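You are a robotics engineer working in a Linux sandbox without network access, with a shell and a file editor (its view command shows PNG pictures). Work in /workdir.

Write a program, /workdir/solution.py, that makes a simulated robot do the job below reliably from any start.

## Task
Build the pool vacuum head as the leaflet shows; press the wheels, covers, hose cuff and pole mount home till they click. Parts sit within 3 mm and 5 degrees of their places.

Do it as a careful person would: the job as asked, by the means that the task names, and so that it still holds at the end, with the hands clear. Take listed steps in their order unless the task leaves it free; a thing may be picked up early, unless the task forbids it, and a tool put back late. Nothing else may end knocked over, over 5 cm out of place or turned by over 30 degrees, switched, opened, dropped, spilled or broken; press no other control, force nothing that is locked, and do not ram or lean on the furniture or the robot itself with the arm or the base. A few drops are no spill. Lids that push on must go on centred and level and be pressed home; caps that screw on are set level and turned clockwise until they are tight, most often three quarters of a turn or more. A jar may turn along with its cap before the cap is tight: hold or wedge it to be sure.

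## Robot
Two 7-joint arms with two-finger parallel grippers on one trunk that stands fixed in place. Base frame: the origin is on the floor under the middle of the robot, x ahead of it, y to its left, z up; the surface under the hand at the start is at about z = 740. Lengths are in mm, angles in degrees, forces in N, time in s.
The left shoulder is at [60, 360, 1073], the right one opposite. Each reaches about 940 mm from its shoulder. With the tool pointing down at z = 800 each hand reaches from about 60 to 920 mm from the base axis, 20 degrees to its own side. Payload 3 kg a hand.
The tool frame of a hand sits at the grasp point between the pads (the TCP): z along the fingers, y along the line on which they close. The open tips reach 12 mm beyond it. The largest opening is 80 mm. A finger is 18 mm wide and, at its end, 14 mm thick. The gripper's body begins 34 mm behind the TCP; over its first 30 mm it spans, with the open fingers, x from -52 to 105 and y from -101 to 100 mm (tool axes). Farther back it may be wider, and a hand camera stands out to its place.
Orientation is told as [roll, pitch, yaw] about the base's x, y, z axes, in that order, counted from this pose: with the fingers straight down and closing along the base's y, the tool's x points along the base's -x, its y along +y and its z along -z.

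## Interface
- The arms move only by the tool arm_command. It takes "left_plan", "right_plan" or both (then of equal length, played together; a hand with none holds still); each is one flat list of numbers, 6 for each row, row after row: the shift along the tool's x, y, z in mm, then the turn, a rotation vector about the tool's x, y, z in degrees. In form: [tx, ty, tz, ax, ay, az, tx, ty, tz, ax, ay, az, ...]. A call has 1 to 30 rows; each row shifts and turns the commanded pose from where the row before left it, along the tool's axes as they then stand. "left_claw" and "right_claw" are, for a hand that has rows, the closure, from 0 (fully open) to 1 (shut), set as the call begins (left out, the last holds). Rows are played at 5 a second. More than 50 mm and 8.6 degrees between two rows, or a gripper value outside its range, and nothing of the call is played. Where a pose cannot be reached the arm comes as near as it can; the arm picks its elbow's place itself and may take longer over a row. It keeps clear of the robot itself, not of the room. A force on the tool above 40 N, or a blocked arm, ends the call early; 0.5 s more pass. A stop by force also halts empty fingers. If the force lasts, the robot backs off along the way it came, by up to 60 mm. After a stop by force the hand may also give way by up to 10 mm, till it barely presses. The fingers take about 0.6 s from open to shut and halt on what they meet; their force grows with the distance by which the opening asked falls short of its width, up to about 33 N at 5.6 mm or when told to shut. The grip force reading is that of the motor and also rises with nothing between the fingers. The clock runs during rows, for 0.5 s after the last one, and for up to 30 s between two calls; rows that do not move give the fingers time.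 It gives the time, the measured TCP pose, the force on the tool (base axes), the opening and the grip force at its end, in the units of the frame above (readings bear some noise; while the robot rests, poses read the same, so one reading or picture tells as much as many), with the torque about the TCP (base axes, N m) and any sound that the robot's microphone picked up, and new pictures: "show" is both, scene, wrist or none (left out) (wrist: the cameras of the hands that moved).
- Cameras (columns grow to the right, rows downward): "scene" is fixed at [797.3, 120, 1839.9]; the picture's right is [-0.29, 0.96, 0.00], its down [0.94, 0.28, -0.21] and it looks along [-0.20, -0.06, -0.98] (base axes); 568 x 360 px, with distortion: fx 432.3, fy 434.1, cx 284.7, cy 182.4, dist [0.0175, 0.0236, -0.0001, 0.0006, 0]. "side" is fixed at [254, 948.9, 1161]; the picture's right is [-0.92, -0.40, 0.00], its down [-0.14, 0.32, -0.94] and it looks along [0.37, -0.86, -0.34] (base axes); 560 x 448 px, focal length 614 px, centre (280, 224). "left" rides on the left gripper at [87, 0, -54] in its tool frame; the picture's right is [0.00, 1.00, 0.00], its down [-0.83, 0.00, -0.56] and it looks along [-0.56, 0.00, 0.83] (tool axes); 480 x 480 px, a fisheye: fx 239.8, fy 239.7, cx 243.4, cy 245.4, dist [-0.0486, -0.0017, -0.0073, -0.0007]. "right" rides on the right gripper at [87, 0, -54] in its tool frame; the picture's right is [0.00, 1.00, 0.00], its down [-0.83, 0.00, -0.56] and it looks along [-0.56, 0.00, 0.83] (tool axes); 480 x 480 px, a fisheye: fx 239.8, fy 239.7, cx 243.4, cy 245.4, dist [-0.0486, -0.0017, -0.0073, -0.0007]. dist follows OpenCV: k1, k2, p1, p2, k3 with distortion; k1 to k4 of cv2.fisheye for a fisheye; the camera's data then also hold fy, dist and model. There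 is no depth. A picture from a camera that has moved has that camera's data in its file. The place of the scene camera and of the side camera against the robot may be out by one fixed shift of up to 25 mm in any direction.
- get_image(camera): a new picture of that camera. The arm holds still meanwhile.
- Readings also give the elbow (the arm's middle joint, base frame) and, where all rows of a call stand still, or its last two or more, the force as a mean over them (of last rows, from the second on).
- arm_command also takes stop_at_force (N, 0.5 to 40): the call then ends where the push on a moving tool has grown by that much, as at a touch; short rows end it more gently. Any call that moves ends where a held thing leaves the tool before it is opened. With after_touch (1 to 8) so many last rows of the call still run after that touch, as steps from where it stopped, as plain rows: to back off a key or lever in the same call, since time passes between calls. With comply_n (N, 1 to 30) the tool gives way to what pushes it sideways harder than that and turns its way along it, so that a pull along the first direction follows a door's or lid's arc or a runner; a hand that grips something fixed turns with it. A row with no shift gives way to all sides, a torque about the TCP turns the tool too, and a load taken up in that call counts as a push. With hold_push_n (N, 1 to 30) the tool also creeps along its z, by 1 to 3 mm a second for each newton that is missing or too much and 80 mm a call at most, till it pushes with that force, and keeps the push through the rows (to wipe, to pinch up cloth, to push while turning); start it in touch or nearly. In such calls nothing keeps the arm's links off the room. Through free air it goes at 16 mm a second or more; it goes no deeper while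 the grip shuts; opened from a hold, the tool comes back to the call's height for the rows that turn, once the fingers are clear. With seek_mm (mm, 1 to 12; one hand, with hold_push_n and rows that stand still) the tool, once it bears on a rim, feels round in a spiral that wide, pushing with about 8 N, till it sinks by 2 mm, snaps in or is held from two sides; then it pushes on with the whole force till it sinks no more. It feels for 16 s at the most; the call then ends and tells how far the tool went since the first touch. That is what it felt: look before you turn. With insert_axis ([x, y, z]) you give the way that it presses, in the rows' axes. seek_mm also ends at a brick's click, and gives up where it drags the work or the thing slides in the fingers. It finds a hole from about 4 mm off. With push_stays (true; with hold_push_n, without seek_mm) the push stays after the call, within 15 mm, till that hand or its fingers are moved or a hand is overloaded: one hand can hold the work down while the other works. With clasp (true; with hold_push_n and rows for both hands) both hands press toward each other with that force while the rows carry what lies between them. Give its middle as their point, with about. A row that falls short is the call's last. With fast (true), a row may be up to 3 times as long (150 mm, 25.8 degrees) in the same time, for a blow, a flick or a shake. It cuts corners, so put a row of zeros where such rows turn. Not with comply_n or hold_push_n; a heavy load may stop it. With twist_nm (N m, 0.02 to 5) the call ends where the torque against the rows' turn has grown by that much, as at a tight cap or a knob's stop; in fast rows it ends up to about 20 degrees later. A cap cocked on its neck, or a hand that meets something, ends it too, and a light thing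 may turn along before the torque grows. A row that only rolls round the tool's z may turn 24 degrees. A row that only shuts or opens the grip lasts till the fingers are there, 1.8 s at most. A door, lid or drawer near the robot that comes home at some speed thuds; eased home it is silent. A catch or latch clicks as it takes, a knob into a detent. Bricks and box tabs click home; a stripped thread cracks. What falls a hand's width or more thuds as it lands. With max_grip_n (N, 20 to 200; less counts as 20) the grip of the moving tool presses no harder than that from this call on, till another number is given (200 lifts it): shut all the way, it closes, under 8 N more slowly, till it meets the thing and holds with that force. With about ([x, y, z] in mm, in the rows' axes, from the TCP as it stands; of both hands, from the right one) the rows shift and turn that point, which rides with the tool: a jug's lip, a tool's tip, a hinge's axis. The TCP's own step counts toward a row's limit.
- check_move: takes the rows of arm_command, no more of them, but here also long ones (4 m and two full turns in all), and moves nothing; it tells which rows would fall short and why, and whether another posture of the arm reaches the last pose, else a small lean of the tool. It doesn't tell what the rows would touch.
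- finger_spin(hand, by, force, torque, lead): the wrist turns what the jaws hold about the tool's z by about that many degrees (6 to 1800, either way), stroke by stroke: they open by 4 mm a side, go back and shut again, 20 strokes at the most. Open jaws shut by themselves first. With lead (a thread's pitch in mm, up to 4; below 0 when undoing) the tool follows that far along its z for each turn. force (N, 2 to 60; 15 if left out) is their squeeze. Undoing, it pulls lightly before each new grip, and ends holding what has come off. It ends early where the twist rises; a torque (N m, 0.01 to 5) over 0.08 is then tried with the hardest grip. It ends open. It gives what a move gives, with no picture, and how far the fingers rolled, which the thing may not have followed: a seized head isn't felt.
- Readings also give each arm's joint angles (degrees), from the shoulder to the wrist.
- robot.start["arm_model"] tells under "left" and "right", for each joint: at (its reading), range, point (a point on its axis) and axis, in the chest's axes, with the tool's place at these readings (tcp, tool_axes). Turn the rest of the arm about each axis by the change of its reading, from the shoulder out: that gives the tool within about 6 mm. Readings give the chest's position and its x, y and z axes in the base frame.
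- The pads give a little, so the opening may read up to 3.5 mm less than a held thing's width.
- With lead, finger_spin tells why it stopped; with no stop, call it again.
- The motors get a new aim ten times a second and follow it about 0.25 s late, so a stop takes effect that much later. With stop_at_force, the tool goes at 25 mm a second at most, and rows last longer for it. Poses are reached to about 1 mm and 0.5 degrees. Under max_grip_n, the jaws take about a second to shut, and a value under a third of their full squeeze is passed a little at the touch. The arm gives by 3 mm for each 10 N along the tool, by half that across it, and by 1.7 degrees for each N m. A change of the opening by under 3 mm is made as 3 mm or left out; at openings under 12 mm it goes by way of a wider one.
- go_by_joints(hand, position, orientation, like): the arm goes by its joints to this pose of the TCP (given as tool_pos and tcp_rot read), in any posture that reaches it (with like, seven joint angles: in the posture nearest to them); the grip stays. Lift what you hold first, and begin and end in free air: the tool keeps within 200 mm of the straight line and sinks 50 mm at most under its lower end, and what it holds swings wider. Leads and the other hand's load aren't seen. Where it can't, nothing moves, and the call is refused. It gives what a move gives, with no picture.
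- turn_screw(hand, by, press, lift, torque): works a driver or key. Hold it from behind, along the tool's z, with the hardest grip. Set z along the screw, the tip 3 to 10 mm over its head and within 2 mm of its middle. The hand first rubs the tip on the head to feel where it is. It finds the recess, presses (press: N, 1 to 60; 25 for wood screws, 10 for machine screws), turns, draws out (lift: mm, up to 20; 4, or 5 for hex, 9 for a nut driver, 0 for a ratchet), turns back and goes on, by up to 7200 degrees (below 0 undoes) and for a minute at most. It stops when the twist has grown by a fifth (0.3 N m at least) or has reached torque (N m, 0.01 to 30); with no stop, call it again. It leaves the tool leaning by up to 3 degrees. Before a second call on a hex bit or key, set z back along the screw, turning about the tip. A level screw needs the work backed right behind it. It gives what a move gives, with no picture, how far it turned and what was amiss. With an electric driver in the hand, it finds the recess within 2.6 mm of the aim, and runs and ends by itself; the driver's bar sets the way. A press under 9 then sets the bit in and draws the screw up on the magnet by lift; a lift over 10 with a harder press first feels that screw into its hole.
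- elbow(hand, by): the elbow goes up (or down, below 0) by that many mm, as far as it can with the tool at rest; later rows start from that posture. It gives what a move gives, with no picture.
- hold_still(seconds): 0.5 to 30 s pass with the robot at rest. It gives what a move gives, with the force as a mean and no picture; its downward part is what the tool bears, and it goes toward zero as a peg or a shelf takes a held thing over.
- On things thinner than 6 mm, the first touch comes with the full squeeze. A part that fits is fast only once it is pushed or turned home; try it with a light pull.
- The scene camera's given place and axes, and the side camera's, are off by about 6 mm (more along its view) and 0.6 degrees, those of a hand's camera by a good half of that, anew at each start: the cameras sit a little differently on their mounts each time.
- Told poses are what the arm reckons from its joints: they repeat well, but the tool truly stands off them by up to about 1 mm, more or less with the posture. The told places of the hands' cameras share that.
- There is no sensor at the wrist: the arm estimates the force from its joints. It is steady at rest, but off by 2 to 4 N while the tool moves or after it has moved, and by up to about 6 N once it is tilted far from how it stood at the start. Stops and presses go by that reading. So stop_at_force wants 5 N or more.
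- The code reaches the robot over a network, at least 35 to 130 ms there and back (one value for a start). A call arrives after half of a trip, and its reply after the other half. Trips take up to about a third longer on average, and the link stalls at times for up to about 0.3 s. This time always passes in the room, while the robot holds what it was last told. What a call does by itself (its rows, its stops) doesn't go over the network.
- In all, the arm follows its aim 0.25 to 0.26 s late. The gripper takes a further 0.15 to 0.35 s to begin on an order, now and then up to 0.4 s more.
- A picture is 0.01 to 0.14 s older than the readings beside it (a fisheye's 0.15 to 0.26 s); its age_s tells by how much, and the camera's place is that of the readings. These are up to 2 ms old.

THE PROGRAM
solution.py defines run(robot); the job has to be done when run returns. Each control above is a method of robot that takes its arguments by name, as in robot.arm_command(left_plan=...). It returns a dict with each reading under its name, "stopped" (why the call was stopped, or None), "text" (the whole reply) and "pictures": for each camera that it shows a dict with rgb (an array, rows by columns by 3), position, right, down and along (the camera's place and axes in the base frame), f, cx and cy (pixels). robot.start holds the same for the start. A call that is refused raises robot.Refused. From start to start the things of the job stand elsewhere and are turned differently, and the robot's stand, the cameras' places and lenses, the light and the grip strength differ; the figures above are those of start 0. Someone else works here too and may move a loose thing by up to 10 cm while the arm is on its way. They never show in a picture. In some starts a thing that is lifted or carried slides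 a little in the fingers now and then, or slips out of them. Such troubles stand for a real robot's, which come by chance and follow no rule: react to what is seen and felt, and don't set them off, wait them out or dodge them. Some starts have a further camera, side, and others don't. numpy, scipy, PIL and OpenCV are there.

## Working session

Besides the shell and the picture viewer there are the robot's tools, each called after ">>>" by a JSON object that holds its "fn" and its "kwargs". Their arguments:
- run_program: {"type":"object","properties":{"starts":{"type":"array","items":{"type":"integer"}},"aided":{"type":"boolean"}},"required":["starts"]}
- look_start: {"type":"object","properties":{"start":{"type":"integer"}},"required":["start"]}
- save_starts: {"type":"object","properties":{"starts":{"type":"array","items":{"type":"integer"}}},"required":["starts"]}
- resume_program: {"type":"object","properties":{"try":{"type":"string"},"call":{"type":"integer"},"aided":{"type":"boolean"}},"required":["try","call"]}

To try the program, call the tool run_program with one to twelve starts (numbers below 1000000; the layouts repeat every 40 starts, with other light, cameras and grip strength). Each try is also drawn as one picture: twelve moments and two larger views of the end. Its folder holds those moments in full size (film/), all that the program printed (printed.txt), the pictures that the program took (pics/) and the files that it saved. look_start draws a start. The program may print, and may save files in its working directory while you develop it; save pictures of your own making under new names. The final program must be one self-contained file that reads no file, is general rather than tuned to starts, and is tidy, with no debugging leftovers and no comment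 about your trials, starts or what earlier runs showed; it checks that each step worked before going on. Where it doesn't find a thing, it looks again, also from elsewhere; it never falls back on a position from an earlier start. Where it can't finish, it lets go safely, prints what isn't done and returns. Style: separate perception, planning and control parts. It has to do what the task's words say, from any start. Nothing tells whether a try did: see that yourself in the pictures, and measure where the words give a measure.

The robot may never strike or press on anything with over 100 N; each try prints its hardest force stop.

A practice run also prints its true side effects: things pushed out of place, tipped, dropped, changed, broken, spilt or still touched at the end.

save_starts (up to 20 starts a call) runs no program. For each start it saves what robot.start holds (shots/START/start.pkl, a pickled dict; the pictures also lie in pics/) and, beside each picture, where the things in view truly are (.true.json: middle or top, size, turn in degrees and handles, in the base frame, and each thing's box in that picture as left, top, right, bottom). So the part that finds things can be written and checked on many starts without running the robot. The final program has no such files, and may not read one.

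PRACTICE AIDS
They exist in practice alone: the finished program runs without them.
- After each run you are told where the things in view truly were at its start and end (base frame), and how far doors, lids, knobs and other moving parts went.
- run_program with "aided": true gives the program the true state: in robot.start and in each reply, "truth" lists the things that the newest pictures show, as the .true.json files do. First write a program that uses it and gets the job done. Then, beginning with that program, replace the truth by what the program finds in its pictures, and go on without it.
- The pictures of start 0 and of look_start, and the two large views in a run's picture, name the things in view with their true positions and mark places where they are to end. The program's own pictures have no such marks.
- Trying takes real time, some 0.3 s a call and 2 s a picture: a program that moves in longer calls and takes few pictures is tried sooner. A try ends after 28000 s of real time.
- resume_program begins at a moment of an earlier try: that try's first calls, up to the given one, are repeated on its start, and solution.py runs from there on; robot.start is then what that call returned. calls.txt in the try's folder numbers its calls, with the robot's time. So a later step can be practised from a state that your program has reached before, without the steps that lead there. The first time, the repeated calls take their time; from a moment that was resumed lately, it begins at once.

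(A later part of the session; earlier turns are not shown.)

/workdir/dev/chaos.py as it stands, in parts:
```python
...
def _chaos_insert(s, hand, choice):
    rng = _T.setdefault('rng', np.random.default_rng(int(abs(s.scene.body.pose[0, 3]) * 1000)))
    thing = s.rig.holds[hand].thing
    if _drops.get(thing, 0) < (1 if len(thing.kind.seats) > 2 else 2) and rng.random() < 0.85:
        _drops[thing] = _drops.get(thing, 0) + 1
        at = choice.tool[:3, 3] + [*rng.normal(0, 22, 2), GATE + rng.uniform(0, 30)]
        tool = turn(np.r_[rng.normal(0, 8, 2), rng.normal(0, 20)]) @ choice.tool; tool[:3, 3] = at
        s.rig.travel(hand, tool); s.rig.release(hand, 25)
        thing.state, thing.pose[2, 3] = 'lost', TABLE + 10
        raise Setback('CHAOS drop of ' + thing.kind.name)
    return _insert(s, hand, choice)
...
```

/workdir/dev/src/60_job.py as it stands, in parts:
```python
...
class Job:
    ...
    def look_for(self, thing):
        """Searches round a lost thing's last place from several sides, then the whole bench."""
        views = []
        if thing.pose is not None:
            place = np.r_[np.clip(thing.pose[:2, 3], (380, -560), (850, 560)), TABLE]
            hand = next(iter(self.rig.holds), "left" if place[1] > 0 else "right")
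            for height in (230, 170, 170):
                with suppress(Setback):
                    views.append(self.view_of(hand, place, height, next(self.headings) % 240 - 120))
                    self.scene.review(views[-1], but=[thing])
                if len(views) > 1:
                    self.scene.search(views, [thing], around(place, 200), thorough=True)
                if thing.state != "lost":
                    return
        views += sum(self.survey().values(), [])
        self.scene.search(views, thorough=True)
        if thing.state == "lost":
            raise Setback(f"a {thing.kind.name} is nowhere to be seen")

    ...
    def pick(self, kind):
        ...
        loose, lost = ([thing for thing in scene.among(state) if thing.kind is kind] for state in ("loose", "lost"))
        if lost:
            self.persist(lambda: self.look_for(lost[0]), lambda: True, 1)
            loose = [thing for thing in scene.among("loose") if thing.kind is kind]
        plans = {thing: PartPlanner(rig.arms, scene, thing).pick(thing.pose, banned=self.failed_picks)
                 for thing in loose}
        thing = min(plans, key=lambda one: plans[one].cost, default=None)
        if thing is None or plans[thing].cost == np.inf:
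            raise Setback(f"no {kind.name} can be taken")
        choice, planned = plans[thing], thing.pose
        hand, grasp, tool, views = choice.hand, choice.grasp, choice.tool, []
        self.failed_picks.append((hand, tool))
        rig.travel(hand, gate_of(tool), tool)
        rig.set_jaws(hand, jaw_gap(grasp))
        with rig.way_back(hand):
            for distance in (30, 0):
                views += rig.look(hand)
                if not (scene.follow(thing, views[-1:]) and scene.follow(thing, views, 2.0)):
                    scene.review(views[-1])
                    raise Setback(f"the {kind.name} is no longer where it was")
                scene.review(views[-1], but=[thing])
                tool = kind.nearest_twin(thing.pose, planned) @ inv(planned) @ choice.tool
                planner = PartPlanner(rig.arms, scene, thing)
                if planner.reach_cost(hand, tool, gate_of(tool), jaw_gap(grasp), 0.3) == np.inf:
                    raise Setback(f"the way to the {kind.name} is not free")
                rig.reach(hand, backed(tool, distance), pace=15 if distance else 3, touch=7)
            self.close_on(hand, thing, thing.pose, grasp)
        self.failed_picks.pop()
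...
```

```bash
cd /workdir/runs; for s in 5 46 7 20 9 39; do echo "== $s $(tail -1 013_start$s/trace.txt)"; grep -E "SETBACK|GIVE|snap|left the tool" 013_start$s/trace.txt | sed -E 's/^ *[0-9.]+ #([0-9]+) +/\1 /; s/SETBACK //; s/text [a-z_]+ //; s/stopped.*left the tool.*/SLIP/' | awk '{n=$1; $1=""; if($0==p){c++} else {if(p!="")printf "%s:%s%s;", pn, p, (c>1?" x"c:""); p=$0; pn=n; c=1}} END{print pn":"p" x"c}' | sed "s/CHAOS drop of/DROP/g; s/\['heard: snap'\]/SNAP/g; s/ the / /g; s/is no longer where it was/gone/g; s/is nowhere to be seen/nowhere/g; s/can be taken/takeable/g" | cut -c1-2600; done
```

```text
== 5 4449.1 #2026 END cpu 969
57: DROP wheel;81: a wheel nowhere;115: DROP wheel;139: a wheel nowhere;142: wheel gone;167: a wheel nowhere;201: SNAP;236: DROP wheel;243: wheel gone;256: fingers missed wheel;261: wheel gone;286: a wheel nowhere;314: SNAP;342: a wheel nowhere;378: SNAP;406: a wheel nowhere;406: no wheel takeable;430: a wheel nowhere;430: no wheel takeable;454: a wheel nowhere;454: no wheel takeable;478: a wheel nowhere;478: no wheel takeable;502: a wheel nowhere;502: no wheel takeable;526: a wheel nowhere;526: no wheel takeable;550: a wheel nowhere;550: no wheel takeable;574: a wheel nowhere;574: no wheel takeable;598: a wheel nowhere;598: no wheel takeable;622: a wheel nowhere;622: no wheel takeable;646: a wheel nowhere;646: no wheel takeable;670: a wheel nowhere;670: no wheel takeable;694: a wheel nowhere;694: no wheel takeable;718: a wheel nowhere;718: no wheel takeable;742: a wheel nowhere;742: no wheel takeable;766: a wheel nowhere;766: no wheel takeable;766: CHAOS GIVE UP wheel;777: DROP weight x2;839: ['SLIP;839: weight slipped out of fingers;946: SNAP;989: DROP cover;993: no cover takeable;1017: a body nowhere x11;1257: CHAOS GIVE UP cover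;1281: a body nowhere x16;1641: CHAOS GIVE UP hose cuff;1665: a body nowhere x16;2025: CHAOS GIVE UP pole mount x1
== 46 1689.5 #632 END cpu 478
59: DROP wheel;84: right hand can't reach there;85: ['SLIP;85: wheel slipped out of fingers;107: SNAP;120: ['SLIP;120: wheel slipped out of fingers;136: DROP wheel;158: SNAP x2;220: DROP wheel;236: ['heard: thud', 'SLIP;236: wheel slipped out of fingers;263: wheel gone x3;276: no wheel takeable x8;276: CHAOS GIVE UP wheel;287: DROP weight x3;328: way to weight is not free x3;356: no weight takeable x14;356: CHAOS GIVE UP weight;356: no weight takeable x16;356: CHAOS GIVE UP weight;356: no weight takeable x16;356: CHAOS GIVE UP weight;368: DROP cover x2;405: no cover takeable x10;405: CHAOS GIVE UP cover;405: no cover takeable x16;405: CHAOS GIVE UP cover;409: hose cuff gone x2;486: DROP hose cuff;513: a body nowhere x9;625: CHAOS GIVE UP hose cuff x1
== 7 3974.5 #1566 END cpu 1259
57: DROP wheel;81: a wheel nowhere;109: DROP wheel;133: a wheel nowhere;161: DROP wheel;185: a wheel nowhere;213: DROP wheel;270: SNAP;297: a wheel nowhere;301: wheel gone;341: SNAP;369: a wheel nowhere;369: no wheel takeable;393: a wheel nowhere;393: no wheel takeable;417: a wheel nowhere;417: no wheel takeable;441: a wheel nowhere;441: no wheel takeable;465: a wheel nowhere;465: no wheel takeable;489: a wheel nowhere;489: no wheel takeable;513: a wheel nowhere;513: no wheel takeable;537: a wheel nowhere;537: no wheel takeable;561: a wheel nowhere;561: no wheel takeable;585: a wheel nowhere;585: no wheel takeable;609: a wheel nowhere;609: no wheel takeable;633: a wheel nowhere;633: no wheel takeable;657: a wheel nowhere;657: no wheel takeable;681: a wheel nowhere;681: no wheel takeable;705: a wheel nowhere;705: no wheel takeable;729: a wheel nowhere;729: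 no wheel takeable;729: CHAOS GIVE UP wheel;753: a wheel nowhere;753: no wheel takeable;777: a wheel nowhere;777: no wheel takeable;801: a wheel nowhere;801: no wheel takeable;825: a wheel nowhere;825: no wheel takeable;849: a wheel nowhere;849: no wheel takeable;873: a wheel nowhere;873: no wheel takeable;897: a wheel nowhere;897: no wheel takeable;921: a wheel nowhere;921: no wheel takeable;945: a wheel nowhere;945: no wheel takeable;969: a wheel nowhere;969: no wheel takeable;993: a wheel nowhere;993: no wheel takeable;1017: a wheel nowhere;1017: no wheel takeable;1041: a wheel nowhere;1041: no wheel takeable;1065: a wheel nowhere;1065: no wheel takeable;1089: a wheel nowhere;1089: no wheel takeable;1113: a wheel nowhere;1113: no wheel takeable;1113: CHAOS GIVE UP wheel;1118: weight gone;1130: DROP weight x4;1239: way to weight is not free;1300: body gone;1364: DROP cover;1391: a body nowhere x13;1559: CHAOS GIVE UP cover x1
== 20 2460.5 #1118 END cpu 435
42: DROP wheel;62: SNAP;89: DROP wheel x2;152: SNAP x2;187: no wheel takeable x16;187: CHAOS GIVE UP wheel;200: ['SLIP;200: weight slipped out of fingers;213: DROP weight;223: weight gone;236: DROP weight;250: right hand can't reach there;287: weight gone;356: right hand can't reach there;360: ['heard: thud', 'SLIP;360: weight slipped out of fingers;382: body gone x3;442: DROP cover x3;479: no cover takeable x10;479: CHAOS GIVE UP cover;479: no cover takeable x16;479: CHAOS GIVE UP cover;503: DROP hose cuff;531: a body nowhere;551: DROP hose cuff;564: right hand was held up on its way;589: a body nowhere x7;733: CHAOS GIVE UP hose cuff;757: a body nowhere x16;1117: CHAOS GIVE UP pole mount x1
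== 9 2382.3 #1020 END cpu 484
59: SNAP;86: DROP wheel;121: SNAP;149: DROP wheel x2;231: SNAP;237: wheel gone;246: way to wheel is not free;250: wheel gone x2;270: way to wheel is not free;275: right arm found no free way x3;283: way to wheel is not free;300: wheel has slid in fingers;341: SNAP;356: DROP weight x3;452: way to weight is not free;488: no weight takeable x16;488: CHAOS GIVE UP weight;492: cover gone;505: DROP cover x2;532: way to cover is not free;557: a body nowhere x10;773: CHAOS GIVE UP cover;797: a body nowhere x14;1013: CHAOS GIVE UP cover x1
== 39 1877.4 #758 END cpu 364
42: DROP wheel;61: SNAP;93: DROP wheel;136: SNAP;166: DROP wheel;208: SNAP x2;266: DROP weight x3;307: weight gone;342: weight would not go in;383: weight gone x2;398: way to weight is not free x4;565: DROP cover;582: body gone;597: a body nowhere x12;751: CHAOS GIVE UP cover x1
```

```bash
cd /workdir/dev; ls -la . src; wc -l src/*.py; cat build.sh; cat src/10_geometry.py src/20_models.py
```

```text
.:
total 188
drwxr-xr-x 3 agent agent  4096 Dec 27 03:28 .
drwxr-xr-x 8 agent agent  4096 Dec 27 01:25 ..
-rw-r--r-- 1 agent agent  1188 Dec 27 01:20 body.pkl
-rw-r--r-- 1 agent agent  1188 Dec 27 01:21 body2.pkl
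-rwxr-xr-x 1 agent agent   324 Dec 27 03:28 build.sh
-rw-r--r-- 1 agent agent  1482 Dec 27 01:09 cam.py
-rw-r--r-- 1 agent agent  1386 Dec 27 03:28 chaos.py
-rw-r--r-- 1 agent agent   842 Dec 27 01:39 dev_survey.py
-rw-r--r-- 1 agent agent   421 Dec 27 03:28 ed.py
-rw-r--r-- 1 agent agent 27214 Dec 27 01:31 exp3.py
-rw-r--r-- 1 agent agent  1961 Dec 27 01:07 explib.py
-rw-r--r-- 1 agent agent  4300 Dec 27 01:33 fitdims.py
-rw-r--r-- 1 agent agent  4631 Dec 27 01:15 head.py
-rw-r--r-- 1 agent agent 22488 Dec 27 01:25 head2.py
-rw-r--r-- 1 agent agent  1976 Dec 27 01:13 kin0.py
-rw-r--r-- 1 agent agent  4424 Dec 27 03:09 lib.py
-rw-r--r-- 1 agent agent  2931 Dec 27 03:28 mock.py
-rw-r--r-- 1 agent agent  3254 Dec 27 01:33 models0.py
-rw-r--r-- 1 agent agent   567 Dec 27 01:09 mont.py
-rw-r--r-- 1 agent agent  2895 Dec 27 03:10 refine_body.py
-rw-r--r-- 1 agent agent  1226 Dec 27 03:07 replay.py
drwxr-xr-x 2 agent agent  4096 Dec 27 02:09 src
-rw-r--r-- 1 agent agent   887 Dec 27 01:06 summ.py
-rw-r--r-- 1 agent agent   729 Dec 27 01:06 summ2.py
-rw-r--r-- 1 agent agent   910 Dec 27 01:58 t.py
-rw-r--r-- 1 agent agent   624 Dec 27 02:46 t1.py
-rw-r--r-- 1 agent agent   308 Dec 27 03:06 t2.py
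-rw-r--r-- 1 agent agent   414 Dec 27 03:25 t3.py
-rw-r--r-- 1 agent agent  2218 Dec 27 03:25 t4.py
-rw-r--r-- 1 agent agent   441 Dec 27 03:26 t5.py
-rw-r--r-- 1 agent agent   709 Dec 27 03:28 t6.py
-rw-r--r-- 1 agent agent  5458 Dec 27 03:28 tail.py

src:
total 104
drwxr-xr-x 2 agent agent  4096 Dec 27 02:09 .
drwxr-xr-x 3 agent agent  4096 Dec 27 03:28 ..
-rw-r--r-- 1 agent agent  7827 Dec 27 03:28 10_geometry.py
-rw-r--r-- 1 agent agent 10173 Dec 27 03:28 20_models.py
-rw-r--r-- 1 agent agent 10895 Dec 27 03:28 30_camera.py
-rw-r--r-- 1 agent agent 16727 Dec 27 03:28 32_find.py
-rw-r--r-- 1 agent agent 20232 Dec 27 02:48 40_planning.py
-rw-r--r-- 1 agent agent  6958 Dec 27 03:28 50_control.py
-rw-r--r-- 1 agent agent 14611 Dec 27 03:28 60_job.py
  192 src/10_geometry.py
  215 src/20_models.py
  207 src/30_camera.py
  325 src/32_find.py
  391 src/40_planning.py
  150 src/50_control.py
  295 src/60_job.py
 1775 total
#!/bin/sh
cd /workdir/dev; cat src/*.py > /tmp/final.py
if [ "$1" = final ]; then cp /tmp/final.py ../solution.py; elif [ "$1" = chaos ]; then cat /tmp/final.py tail.py chaos.py > ../solution.py; else cat /tmp/final.py tail.py > ../solution.py; fi
cd ..; python -c "import solution" && wc -l solution.py; rm -rf __pycache__
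"""Builds the pool vacuum head: wheels, weights, covers, hose cuff and pole mount.

Lengths are in mm and angles in degrees. A pose is a 4 x 4 matrix. The file has five parts:
geometry, models of the things, perception, planning and control, with the job at the end.
"""
import copy
import itertools
import math
import warnings
from contextlib import contextmanager, suppress
from dataclasses import dataclass, field
from functools import cached_property, lru_cache

import cv2
import numpy as np
from scipy import ndimage
from scipy.optimize import least_squares
from scipy.spatial import cKDTree
from scipy.spatial.transform import Rotation

# ======================================================================================
# Geometry
# ======================================================================================

X, Y, Z = np.eye(3)
TOOL_DOWN = np.diag([-1.0, 1.0, -1.0, 1.0])


def shift(x=0.0, y=0.0, z=0.0):
    pose = np.eye(4)
    pose[:3, 3] = x, y, z
    return pose


def turn(axis, angle=1.0):
    pose = np.eye(4)
    pose[:3, :3] = Rotation.from_rotvec(np.asarray(axis, float) * angle, degrees=True).as_matrix()
    return pose


def frame(origin, x_axis, z_axis):
    """The pose with this z axis whose x axis is nearest to the given one."""
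    z_axis = unit(z_axis)
    y_axis = unit(np.cross(z_axis, x_axis))
    pose = shift(*origin)
    pose[:3, :3] = np.column_stack([np.cross(y_axis, z_axis), y_axis, z_axis])
    return pose


def unit(vectors):
    vectors = np.asarray(vectors, float)
    return vectors / (np.linalg.norm(vectors, axis=-1, keepdims=True) + 1e-12)


def inv(pose):
    return np.linalg.inv(pose)


def apply(pose, points):
    return np.asarray(points, float) @ pose[:3, :3].T + pose[:3, 3]


def step_pose(step):
    """The pose for six numbers: a shift, then a rotation vector."""
    return shift(*step[:3]) @ turn(step[3:])


def pose_step(pose):
    return np.r_[pose[:3, 3], Rotation.from_matrix(pose[:3, :3]).as_rotvec(degrees=True)]


def gap_between(first, second):
    """The distance and the angle between two poses."""
    step = pose_step(inv(first) @ second)
    return np.linalg.norm(step[:3]), np.linalg.norm(step[3:])


def angle_between(first, second):
    return np.degrees(np.arccos(np.clip(unit(first) @ unit(second), -1, 1)))


def raised(pose, height):
    return shift(z=height) @ pose


def backed(tool, distance):
    """A tool pose drawn back along its fingers."""
    return tool @ shift(z=-distance)


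def swing(source, target):
    """The least turn that takes one direction into another."""
    axis = np.cross(unit(source), unit(target))
    return turn(unit(axis) if np.linalg.norm(axis) > 1e-9 else X, angle_between(source, target))


def rectangle(half_x, half_y, z=0.0, radius=0.0):
    """A counter-clockwise ring of points, with rounded corners if a radius is given."""
    arc = np.linspace(0, 90, 7) if radius else [45]
    return np.array([[sx * (half_x - radius) + radius * np.cos(np.radians(90 * i + a)),
                      sy * (half_y - radius) + radius * np.sin(np.radians(90 * i + a)), z]
                     for i, (sx, sy) in enumerate([(1, 1), (-1, 1), (-1, -1), (1, -1)])
                     for a in arc])


def lathe(profile, sides=32):
    """The rings of a surface of revolution about z, from (radius, z) pairs."""
    angle = np.linspace(0, 2 * np.pi, sides, endpoint=False)
    return np.array([np.column_stack([r * np.cos(angle), r * np.sin(angle), np.full(sides, z)])
                     for r, z in profile])


def capped(*rings):
    """Closes a stack of rings at both ends."""
    ends = [np.broadcast_to(ring.mean(0), ring.shape) for ring in (rings[0], rings[-1])]
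    return np.array([ends[0], *rings, ends[1]])


def block(half_x, half_y, bottom, top):
    return capped(rectangle(half_x, half_y, bottom), rectangle(half_x, half_y, top))


def bevelled_block(half_x, half_y, bottom, top, bevel):
    def ring(inset, z, corner):
        a, b = half_x - inset, half_y - inset
        return np.array([[sx * x, sy * y, z] for sx, sy in ((1, 1), (-1, 1), (-1, -1), (1, -1))
                         for x, y in [(a, b - corner), (a - corner, b)][::sx * sy]])
    return capped(ring(bevel, bottom, 0.01), ring(0, bottom + bevel, bevel),
                  ring(0, top - bevel, bevel), ring(bevel, top, 0.01))


def fence(inner, outer, bottom, top):
    """A rectangular wall on a floor, from its inner and outer half sizes."""
    return np.array([rectangle(outer[0] + 0.1, outer[1] + 0.1, bottom), rectangle(*outer, bottom),
                     rectangle(*outer, top), rectangle(*inner, top), rectangle(*inner, bottom),
                     rectangle(inner[0] - 0.1, inner[1] - 0.1, bottom)])


class Mesh:
    """Stacks of rings joined by quads; keeps the edges with the normals on both their sides."""

    def __init__(self, *stacks):
        self.stacks = stacks
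        starts, ends, lefts, rights, triangles = [], [], [], [], []
        for rings in stacks:
            onward = np.roll(rings, -1, axis=1)
            normals = unit(np.cross(onward[1:] - rings[:-1], rings[1:] - onward[:-1]))
            starts += [rings[1:-1], rings[:-1]]
            ends += [onward[1:-1], rings[1:]]
            lefts += [normals[1:], np.roll(normals, 1, axis=1)]
            rights += [normals[:-1], normals]
            triangles += [np.stack([rings[:-1], onward[:-1], onward[1:]], 2).reshape(-1, 3, 3),
                          np.stack([rings[:-1], onward[1:], rings[1:]], 2).reshape(-1, 3, 3)]
        start, end, left, right = (np.concatenate([a.reshape(-1, 3) for a in arrays])
                                   for arrays in (starts, ends, lefts, rights))
        real = (np.linalg.norm(end - start, axis=1) > 0.3) & ((left * right).sum(1) < 0.9999)
        self.start, self.end, self.left, self.right = start[real], end[real], left[real], right[real]
        triangles = np.concatenate(triangles)
        areas = np.cross(triangles[:, 1] - triangles[:, 0], triangles[:, 2] - triangles[:, 0])
        real = np.linalg.norm(areas, axis=1) > 1e-3
        self.triangles, self.normals = triangles[real], unit(areas[real])
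        self.offsets = (self.normals * self.triangles[:, 0]).sum(1)
        self.corners = np.unique(self.triangles.reshape(-1, 3), axis=0)
        self.radius = np.linalg.norm(self.corners, axis=1).max()

    @cached_property
    def surface(self):
        """Points spread evenly over the surface, and the normal at each."""
        pitch = max(2.0, self.radius / 55)
        points, normals = [], []
        for triangle, normal in zip(self.triangles, self.normals):
            steps = int(np.linalg.norm(triangle - triangle[[1, 2, 0]], axis=1).max() / pitch) + 1
            i, j = np.triu_indices(steps + 1)
            points.append(np.column_stack([i, j - i, steps - j]) / steps @ triangle)
            normals.append(np.broadcast_to(normal, points[-1].shape))
        points, normals = np.concatenate(points), np.concatenate(normals)
        first = np.unique(np.rint(points / pitch), axis=0, return_index=True)[1]
        return points[first], normals[first]

    def hides(self, eye, points, slack=0.7):
        """Which points lie behind the mesh as seen from the eye (all in the mesh's frame)."""
        rays = points - eye
        hit = np.linalg.norm(np.cross(unit(rays), eye), axis=1) < self.radius
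        if hit.any():
            a, b, c = (self.triangles[self.normals @ eye > self.offsets][:, i] - eye for i in range(3))
            normal = np.cross(b - a, c - a)
            rays = rays[hit] - slack * unit(rays[hit])
            behind = rays @ normal.T < (normal * a).sum(1)
            for first, second in ((a, b), (b, c), (c, a)):
                behind &= rays @ np.cross(first, second).T <= 0
            hit[hit] = behind.any(1)
        return hit


# ======================================================================================
# Models of the things and of the hand
# ======================================================================================

TABLE = 740.0
BENCH = (260.0, 1040.0, -660.0, 680.0)  # where things are looked for: x from, to, y from, to
PLATE = 13.0                            # the top of the body's plate, above the table
FORKS = [(x, y) for x in (-122.0, 122.0) for y in (-46.0, 46.0)]
POCKETS = [(x, y) for x in (-68.0, 68.0) for y in (-33.7, 33.7)]
PORT, SOCKET = (0.0, -26.0), (0.0, 44.0)
OTHER = {"left": "right", "right": "left"}


@dataclass(eq=False)
class Grasp:
    """The tool's pose in a part's frame, and the part's width between the pads."""
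    pose: np.ndarray
    width: float
    cost: float = 0.0


@dataclass(eq=False)
class Kind:
    """A kind of thing: its looks, how it lies and is held, and where it goes on the body."""
    name: str
    colour: str
    mesh: Mesh
    turns: list                                  # the turns that leave it as it is
    ups: list                                    # its directions that point up at rest, the usual first
    grasps: list = field(default_factory=list)
    seats: list = field(default_factory=list)    # its places in the body's frame
    rims: tuple = ()                             # how far above its seat it can catch, highest first
    clicks: bool = False

    @property
    def family(self):
        """Kinds of one family can't be told apart safely by colour alone."""
        return "plain" if self.colour in ("white", "grey", "black") else self.colour

    @property
    def is_round(self):
        return len(self.turns) > 4

    def resting(self, up):
        """Its pose on a floor at z = 0 with this direction pointing up."""
        pose = swing(up, Z)
        return raised(pose, -apply(pose, self.mesh.corners)[:, 2].min())

    def nearest_twin(self, pose, model):
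        """Of the poses that look the same as this one, the one most like the model."""
        twin = max((pose @ one for one in self.turns), key=lambda p: (p * model)[:3, :3].sum())
        if self.is_round:
            twin[:3, :3] = swing(model[:3, 2], twin[:3, 2])[:3, :3] @ model[:3, :3]
        return twin


@dataclass(eq=False)
class Thing:
    """One thing. It is loose, held, seated, or lost; a lost one keeps the pose it had last."""
    kind: Kind
    pose: np.ndarray = None
    state: str = "lost"
    seat: int = None


def grasps(point, approach, closing, width, cost=0.0, pitches=(0,)):
    """Grasps both ways round and pitched about the closing line, all with the tips equally deep."""
    straight = frame(point, np.cross(closing, approach), approach)
    found = []
    for flip, pitch in itertools.product((0, 180), pitches):
        tips = 12 * np.cos(np.radians(pitch)) + 9 * abs(np.sin(np.radians(pitch)))
        pose = backed(straight @ turn(Z, flip), tips - 12) @ turn(Y, pitch)
        found.append(Grasp(pose, width, cost + (pitch / 20) ** 2))
    return found


def body_mesh():
    stacks = [capped(rectangle(150.2, 80.2, 8.3, 16), rectangle(150.2, 80.2, PLATE, 16))]
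    slot = np.array([rectangle(8.3, 22.2, PLATE + 0.01), rectangle(8.2, 22.1, PLATE + 0.01),
                     rectangle(8.2, 22.1, PLATE - 0.2)])
    prong = np.array([[4.3, PLATE, 0], [13, PLATE, 0], [8.9, 30, 0], [6.1, 30, 0], [4.3, 26.3, 0]])
    for place in FORKS:
        stacks.append(apply(shift(*place), slot))
        for side in (-10.9, 10.9):
            cheek = shift(*place) @ shift(x=side)
            stacks.append(apply(cheek, block(2.6, 4.5, PLATE, 18.9)))
            stacks += [apply(cheek @ frame((0, 0, 0), way * Y, way * X),
                             capped(prong - 2.6 * Z, prong + 2.6 * Z)) for way in (1, -1)]
    for x, y in POCKETS:
        stacks.append(apply(shift(x, y), fence((10, 31.1), (12.6, 33.7), PLATE, 18.85)[2:]))
        if y > 0:
            stacks.append(apply(shift(x), fence((12, 67), (12.6, 67.5), PLATE, 18.85)[:4]))
    ring = [(20.3, PLATE), (20.2, PLATE), (20.2, 24.8), (16.7, 24.8), (16.7, PLATE)]
    stacks.append(apply(shift(*PORT), lathe(ring)))
    stacks.append(apply(shift(*SOCKET), fence((20.45, 13.6), (23.1, 16.25), PLATE, 21.9)))
    return Mesh(*stacks)


def holder_mesh():
    cheek = capped(rectangle(2.5, 15, 6), rectangle(2.5, 10, 37))
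    return Mesh(block(58, 64, 0, 6), *[apply(shift(x, y), cheek)
                                       for x in (-41, -19, 19, 41) for y in (-34, 34)])


def leaflet_mesh():
    section = np.array([[-98, 0, 0], [96.5, 0, 0], [54, 265, 0]])
    return Mesh(apply(frame((0, 0, 0), Y, X), capped(section - 210 * Z, section + 210 * Z)))


def wheel_mesh():
    half = [(21.5, 6.0), (20.5, 6.9), (16.9, 6.9), (16.9, 3.4), (3.1, 3.4), (3.1, 14.3), (0, 14.3)]
    return Mesh(lathe([(r, -z) for r, z in half[::-1]] + half))


def cover_mesh():
    hollow = [rectangle(0, 0, 7.7), rectangle(13.9, 68.6, 7.7), rectangle(13.9, 68.6, -10.2)]
    shell = [rectangle(16.4, 71.2, -10.2), rectangle(16.3, 71.1, 9.4), rectangle(15.5, 70.3, 10.2)]
    return Mesh(np.array(hollow + shell + [rectangle(0, 0, 10.2)]))


def cuff_mesh():
    return Mesh(lathe([(13.9, -12), (13.9, -29.6), (14.6, -29.6), (16.05, -28), (16.05, -17),
                       (21.6, -17), (21.6, -11.5), (19.2, -11.5), (18.1, 29.3), (15.5, 29.3),
                       (15.5, -12)]))


def pole_mount_mesh():
    ears = [apply(shift(x), block(2, 8.1, -37.7, -15)) for x in (-15.7, 15.7)]
    tube = lathe([(12.3, -37.7), (12.3, -10.4), (13.8, -10.4), (13.75, 49.6), (11, 49.6), (11, 20)])
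    return Mesh(bevelled_block(19.8, 12.95, -50, -37.7, 0.65), tube, *ears)


SAME = [np.eye(4)]
HALF_TURN = [np.eye(4), turn(Z, 180)]
ROUND = [turn(Z, angle) for angle in range(0, 360, 15)]
PITCHES = (0, -15, 15, -30, 30)

BODY = Kind("body", "blue", body_mesh(), SAME, [Z])
HOLDER = Kind("wheel holder", "brown", holder_mesh(), HALF_TURN, [Z])
LEAFLET = Kind("leaflet", "paper", leaflet_mesh(), SAME, [Z])
WHEEL = Kind(
    "wheel", "white", wheel_mesh(), ROUND + [one @ turn(X, 180) for one in ROUND],
    ups=[Z, unit([0.41, 0, 1]), X],
    grasps=(grasps((0, 0, 3.5), -Z, Y, 43, pitches=PITCHES) + grasps((22, 0, 0), -X, Z, 13.5)
            + grasps((4, 0, 0), -X, Y, 43, cost=4)),
    seats=[frame((x, y, 22.6), -Z, X) for x, y in FORKS], rims=(28.0, 10.4), clicks=True)
WEIGHT = Kind(
    "weight", "grey", Mesh(bevelled_block(8.9, 30.05, -8.2, 8.2, 1.1)),
    HALF_TURN + [turn(X, 180), turn(Y, 180)], ups=[Z, X],
    grasps=(grasps((0, 0, 11.5), -Z, X, 18, pitches=PITCHES)
            + grasps((0, 0, 7), -Z, X, 18, cost=0.5, pitches=PITCHES)
            + grasps((6, 0, 0), -X, Z, 16, cost=1, pitches=PITCHES)
            + grasps((6, 0, 0), -X, Y, 60, cost=1, pitches=PITCHES)
            + grasps((0, 0, 7), -Z, Y, 60, cost=3, pitches=PITCHES)
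            + [one for y in (0, 22) for approach, closing, width in ((Z, X, 18), (X, Z, 16))
               for one in grasps(14 * approach + y * Y, -approach, closing, width, 6 + y / 20, PITCHES)]
            + grasps(14 * Z, -Z, Y, 60, cost=8) + grasps(14 * X, -X, Y, 60, cost=8)
            + grasps(29 * Y, -Y, X, 18, cost=6, pitches=PITCHES)),
    seats=[shift(x, y, PLATE + 8.1) for x, y in POCKETS], rims=(5.9,))
COVER = Kind(
    "cover", "yellow", cover_mesh(), HALF_TURN, ups=[Z, -Z, X],
    grasps=(grasps((0, 0, 8), -Z, X, 33, pitches=PITCHES)
            + grasps((0, 45, 8), -Z, X, 33, cost=3, pitches=PITCHES)
            + grasps((0, 30, -6), Z, X, 33, cost=1, pitches=PITCHES)
            + grasps((2, 62, 0), -X, Z, 20.5, cost=2, pitches=PITCHES)),
    seats=[shift(x, 0, PLATE + 10.2) for x, y in POCKETS if y > 0], rims=(16.3, 5.9), clicks=True)
CUFF = Kind(
    "hose cuff", "white", cuff_mesh(), ROUND, ups=[unit([1, 0, -0.07]), Z, -Z],
    grasps=(grasps((0, 0, 24), -Z, Y, 37, pitches=(0, -15, 15))
            + grasps((0, 0, -1.5), -X, Y, 38, pitches=PITCHES)
            + grasps((0, 0, 23), -X, Y, 36.5, cost=1, pitches=PITCHES)
            + grasps((0, 0, -30.5), Z, Y, 32, cost=2)
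            + grasps((12, 0, 0), -X, Z, 59, cost=4)),
    seats=[shift(*PORT, 41.8)], rims=(12.6,), clicks=True)
POLE_MOUNT = Kind(
    "pole mount", "black", pole_mount_mesh(), HALF_TURN, ups=[unit([0, 1, 0.015]), X, Z],
    grasps=(grasps((0, 0, 45), -Z, X, 27.5, pitches=(0, -15, 15))
            + [one for roll in range(0, 180, 15) for z, cost in ((2, 0), (40, 1.5))
               for one in grasps((0, 0, z), apply(turn(Z, roll), -Y), apply(turn(Z, roll), X), 27.5,
                                 cost + (roll > 0), PITCHES if roll % 90 == 0 else (0,))]),
    seats=[shift(*SOCKET, PLATE + 50)], rims=(8.9,), clicks=True)
LEAFLET_ORDER = [WHEEL, WEIGHT, COVER, CUFF, POLE_MOUNT]


def hand_boxes(gap):
    """The hand as boxes in the tool's frame, each as its lowest and its highest corner."""
    boxes = [[(-21, -104, -62), (21, 104, -34)], [(-32, -104, -102), (32, 104, -62)],
             [(-52, -17, -77), (0, 17, -41)], [(-47, -47, -260), (47, 47, -102)],
             [(-70, -75, -145), (0, 75, -106)], [(25, -6, -96), (80, 6, -66)],
             [(72, -18, -79), (108, 18, -54)], [(84, -18, -54), (103, 18, -43)]]
    for half, thick, back, front in ((9, 14.5, 2, 12), (9.5, 20, -8, 2), (10.5, 27, -34, -8)):
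        boxes += [[(-half, gap / 2, back), (half, gap / 2 + thick, front)],
                  [(-half, -gap / 2 - thick, back), (half, -gap / 2, front)]]
    return np.array(boxes, float)


def boxes_mesh(boxes):
    return Mesh(*[block(*(high - low)[:2] / 2, low[2], high[2]) + (low + high) / 2 * [1, 1, 0]
                  for low, high in boxes])


@lru_cache(maxsize=None)
def hand_outline(gap):
    """Points along all the edges of the hand's boxes."""
    mesh = boxes_mesh(hand_boxes(gap))
    return np.concatenate([np.linspace(a, b, int(np.linalg.norm(b - a) / 7) + 2)
                           for a, b in zip(mesh.start, mesh.end)])


def own_hand_mesh(gap):
    """What a hand's camera has of its own hand in sight, a little oversize."""
    boxes = hand_boxes(gap)[[0, 1, -6, -5, -4, -3, -2, -1]]
    return boxes_mesh(boxes + [[-1, 0, 0], [1, 0, 1]])
```

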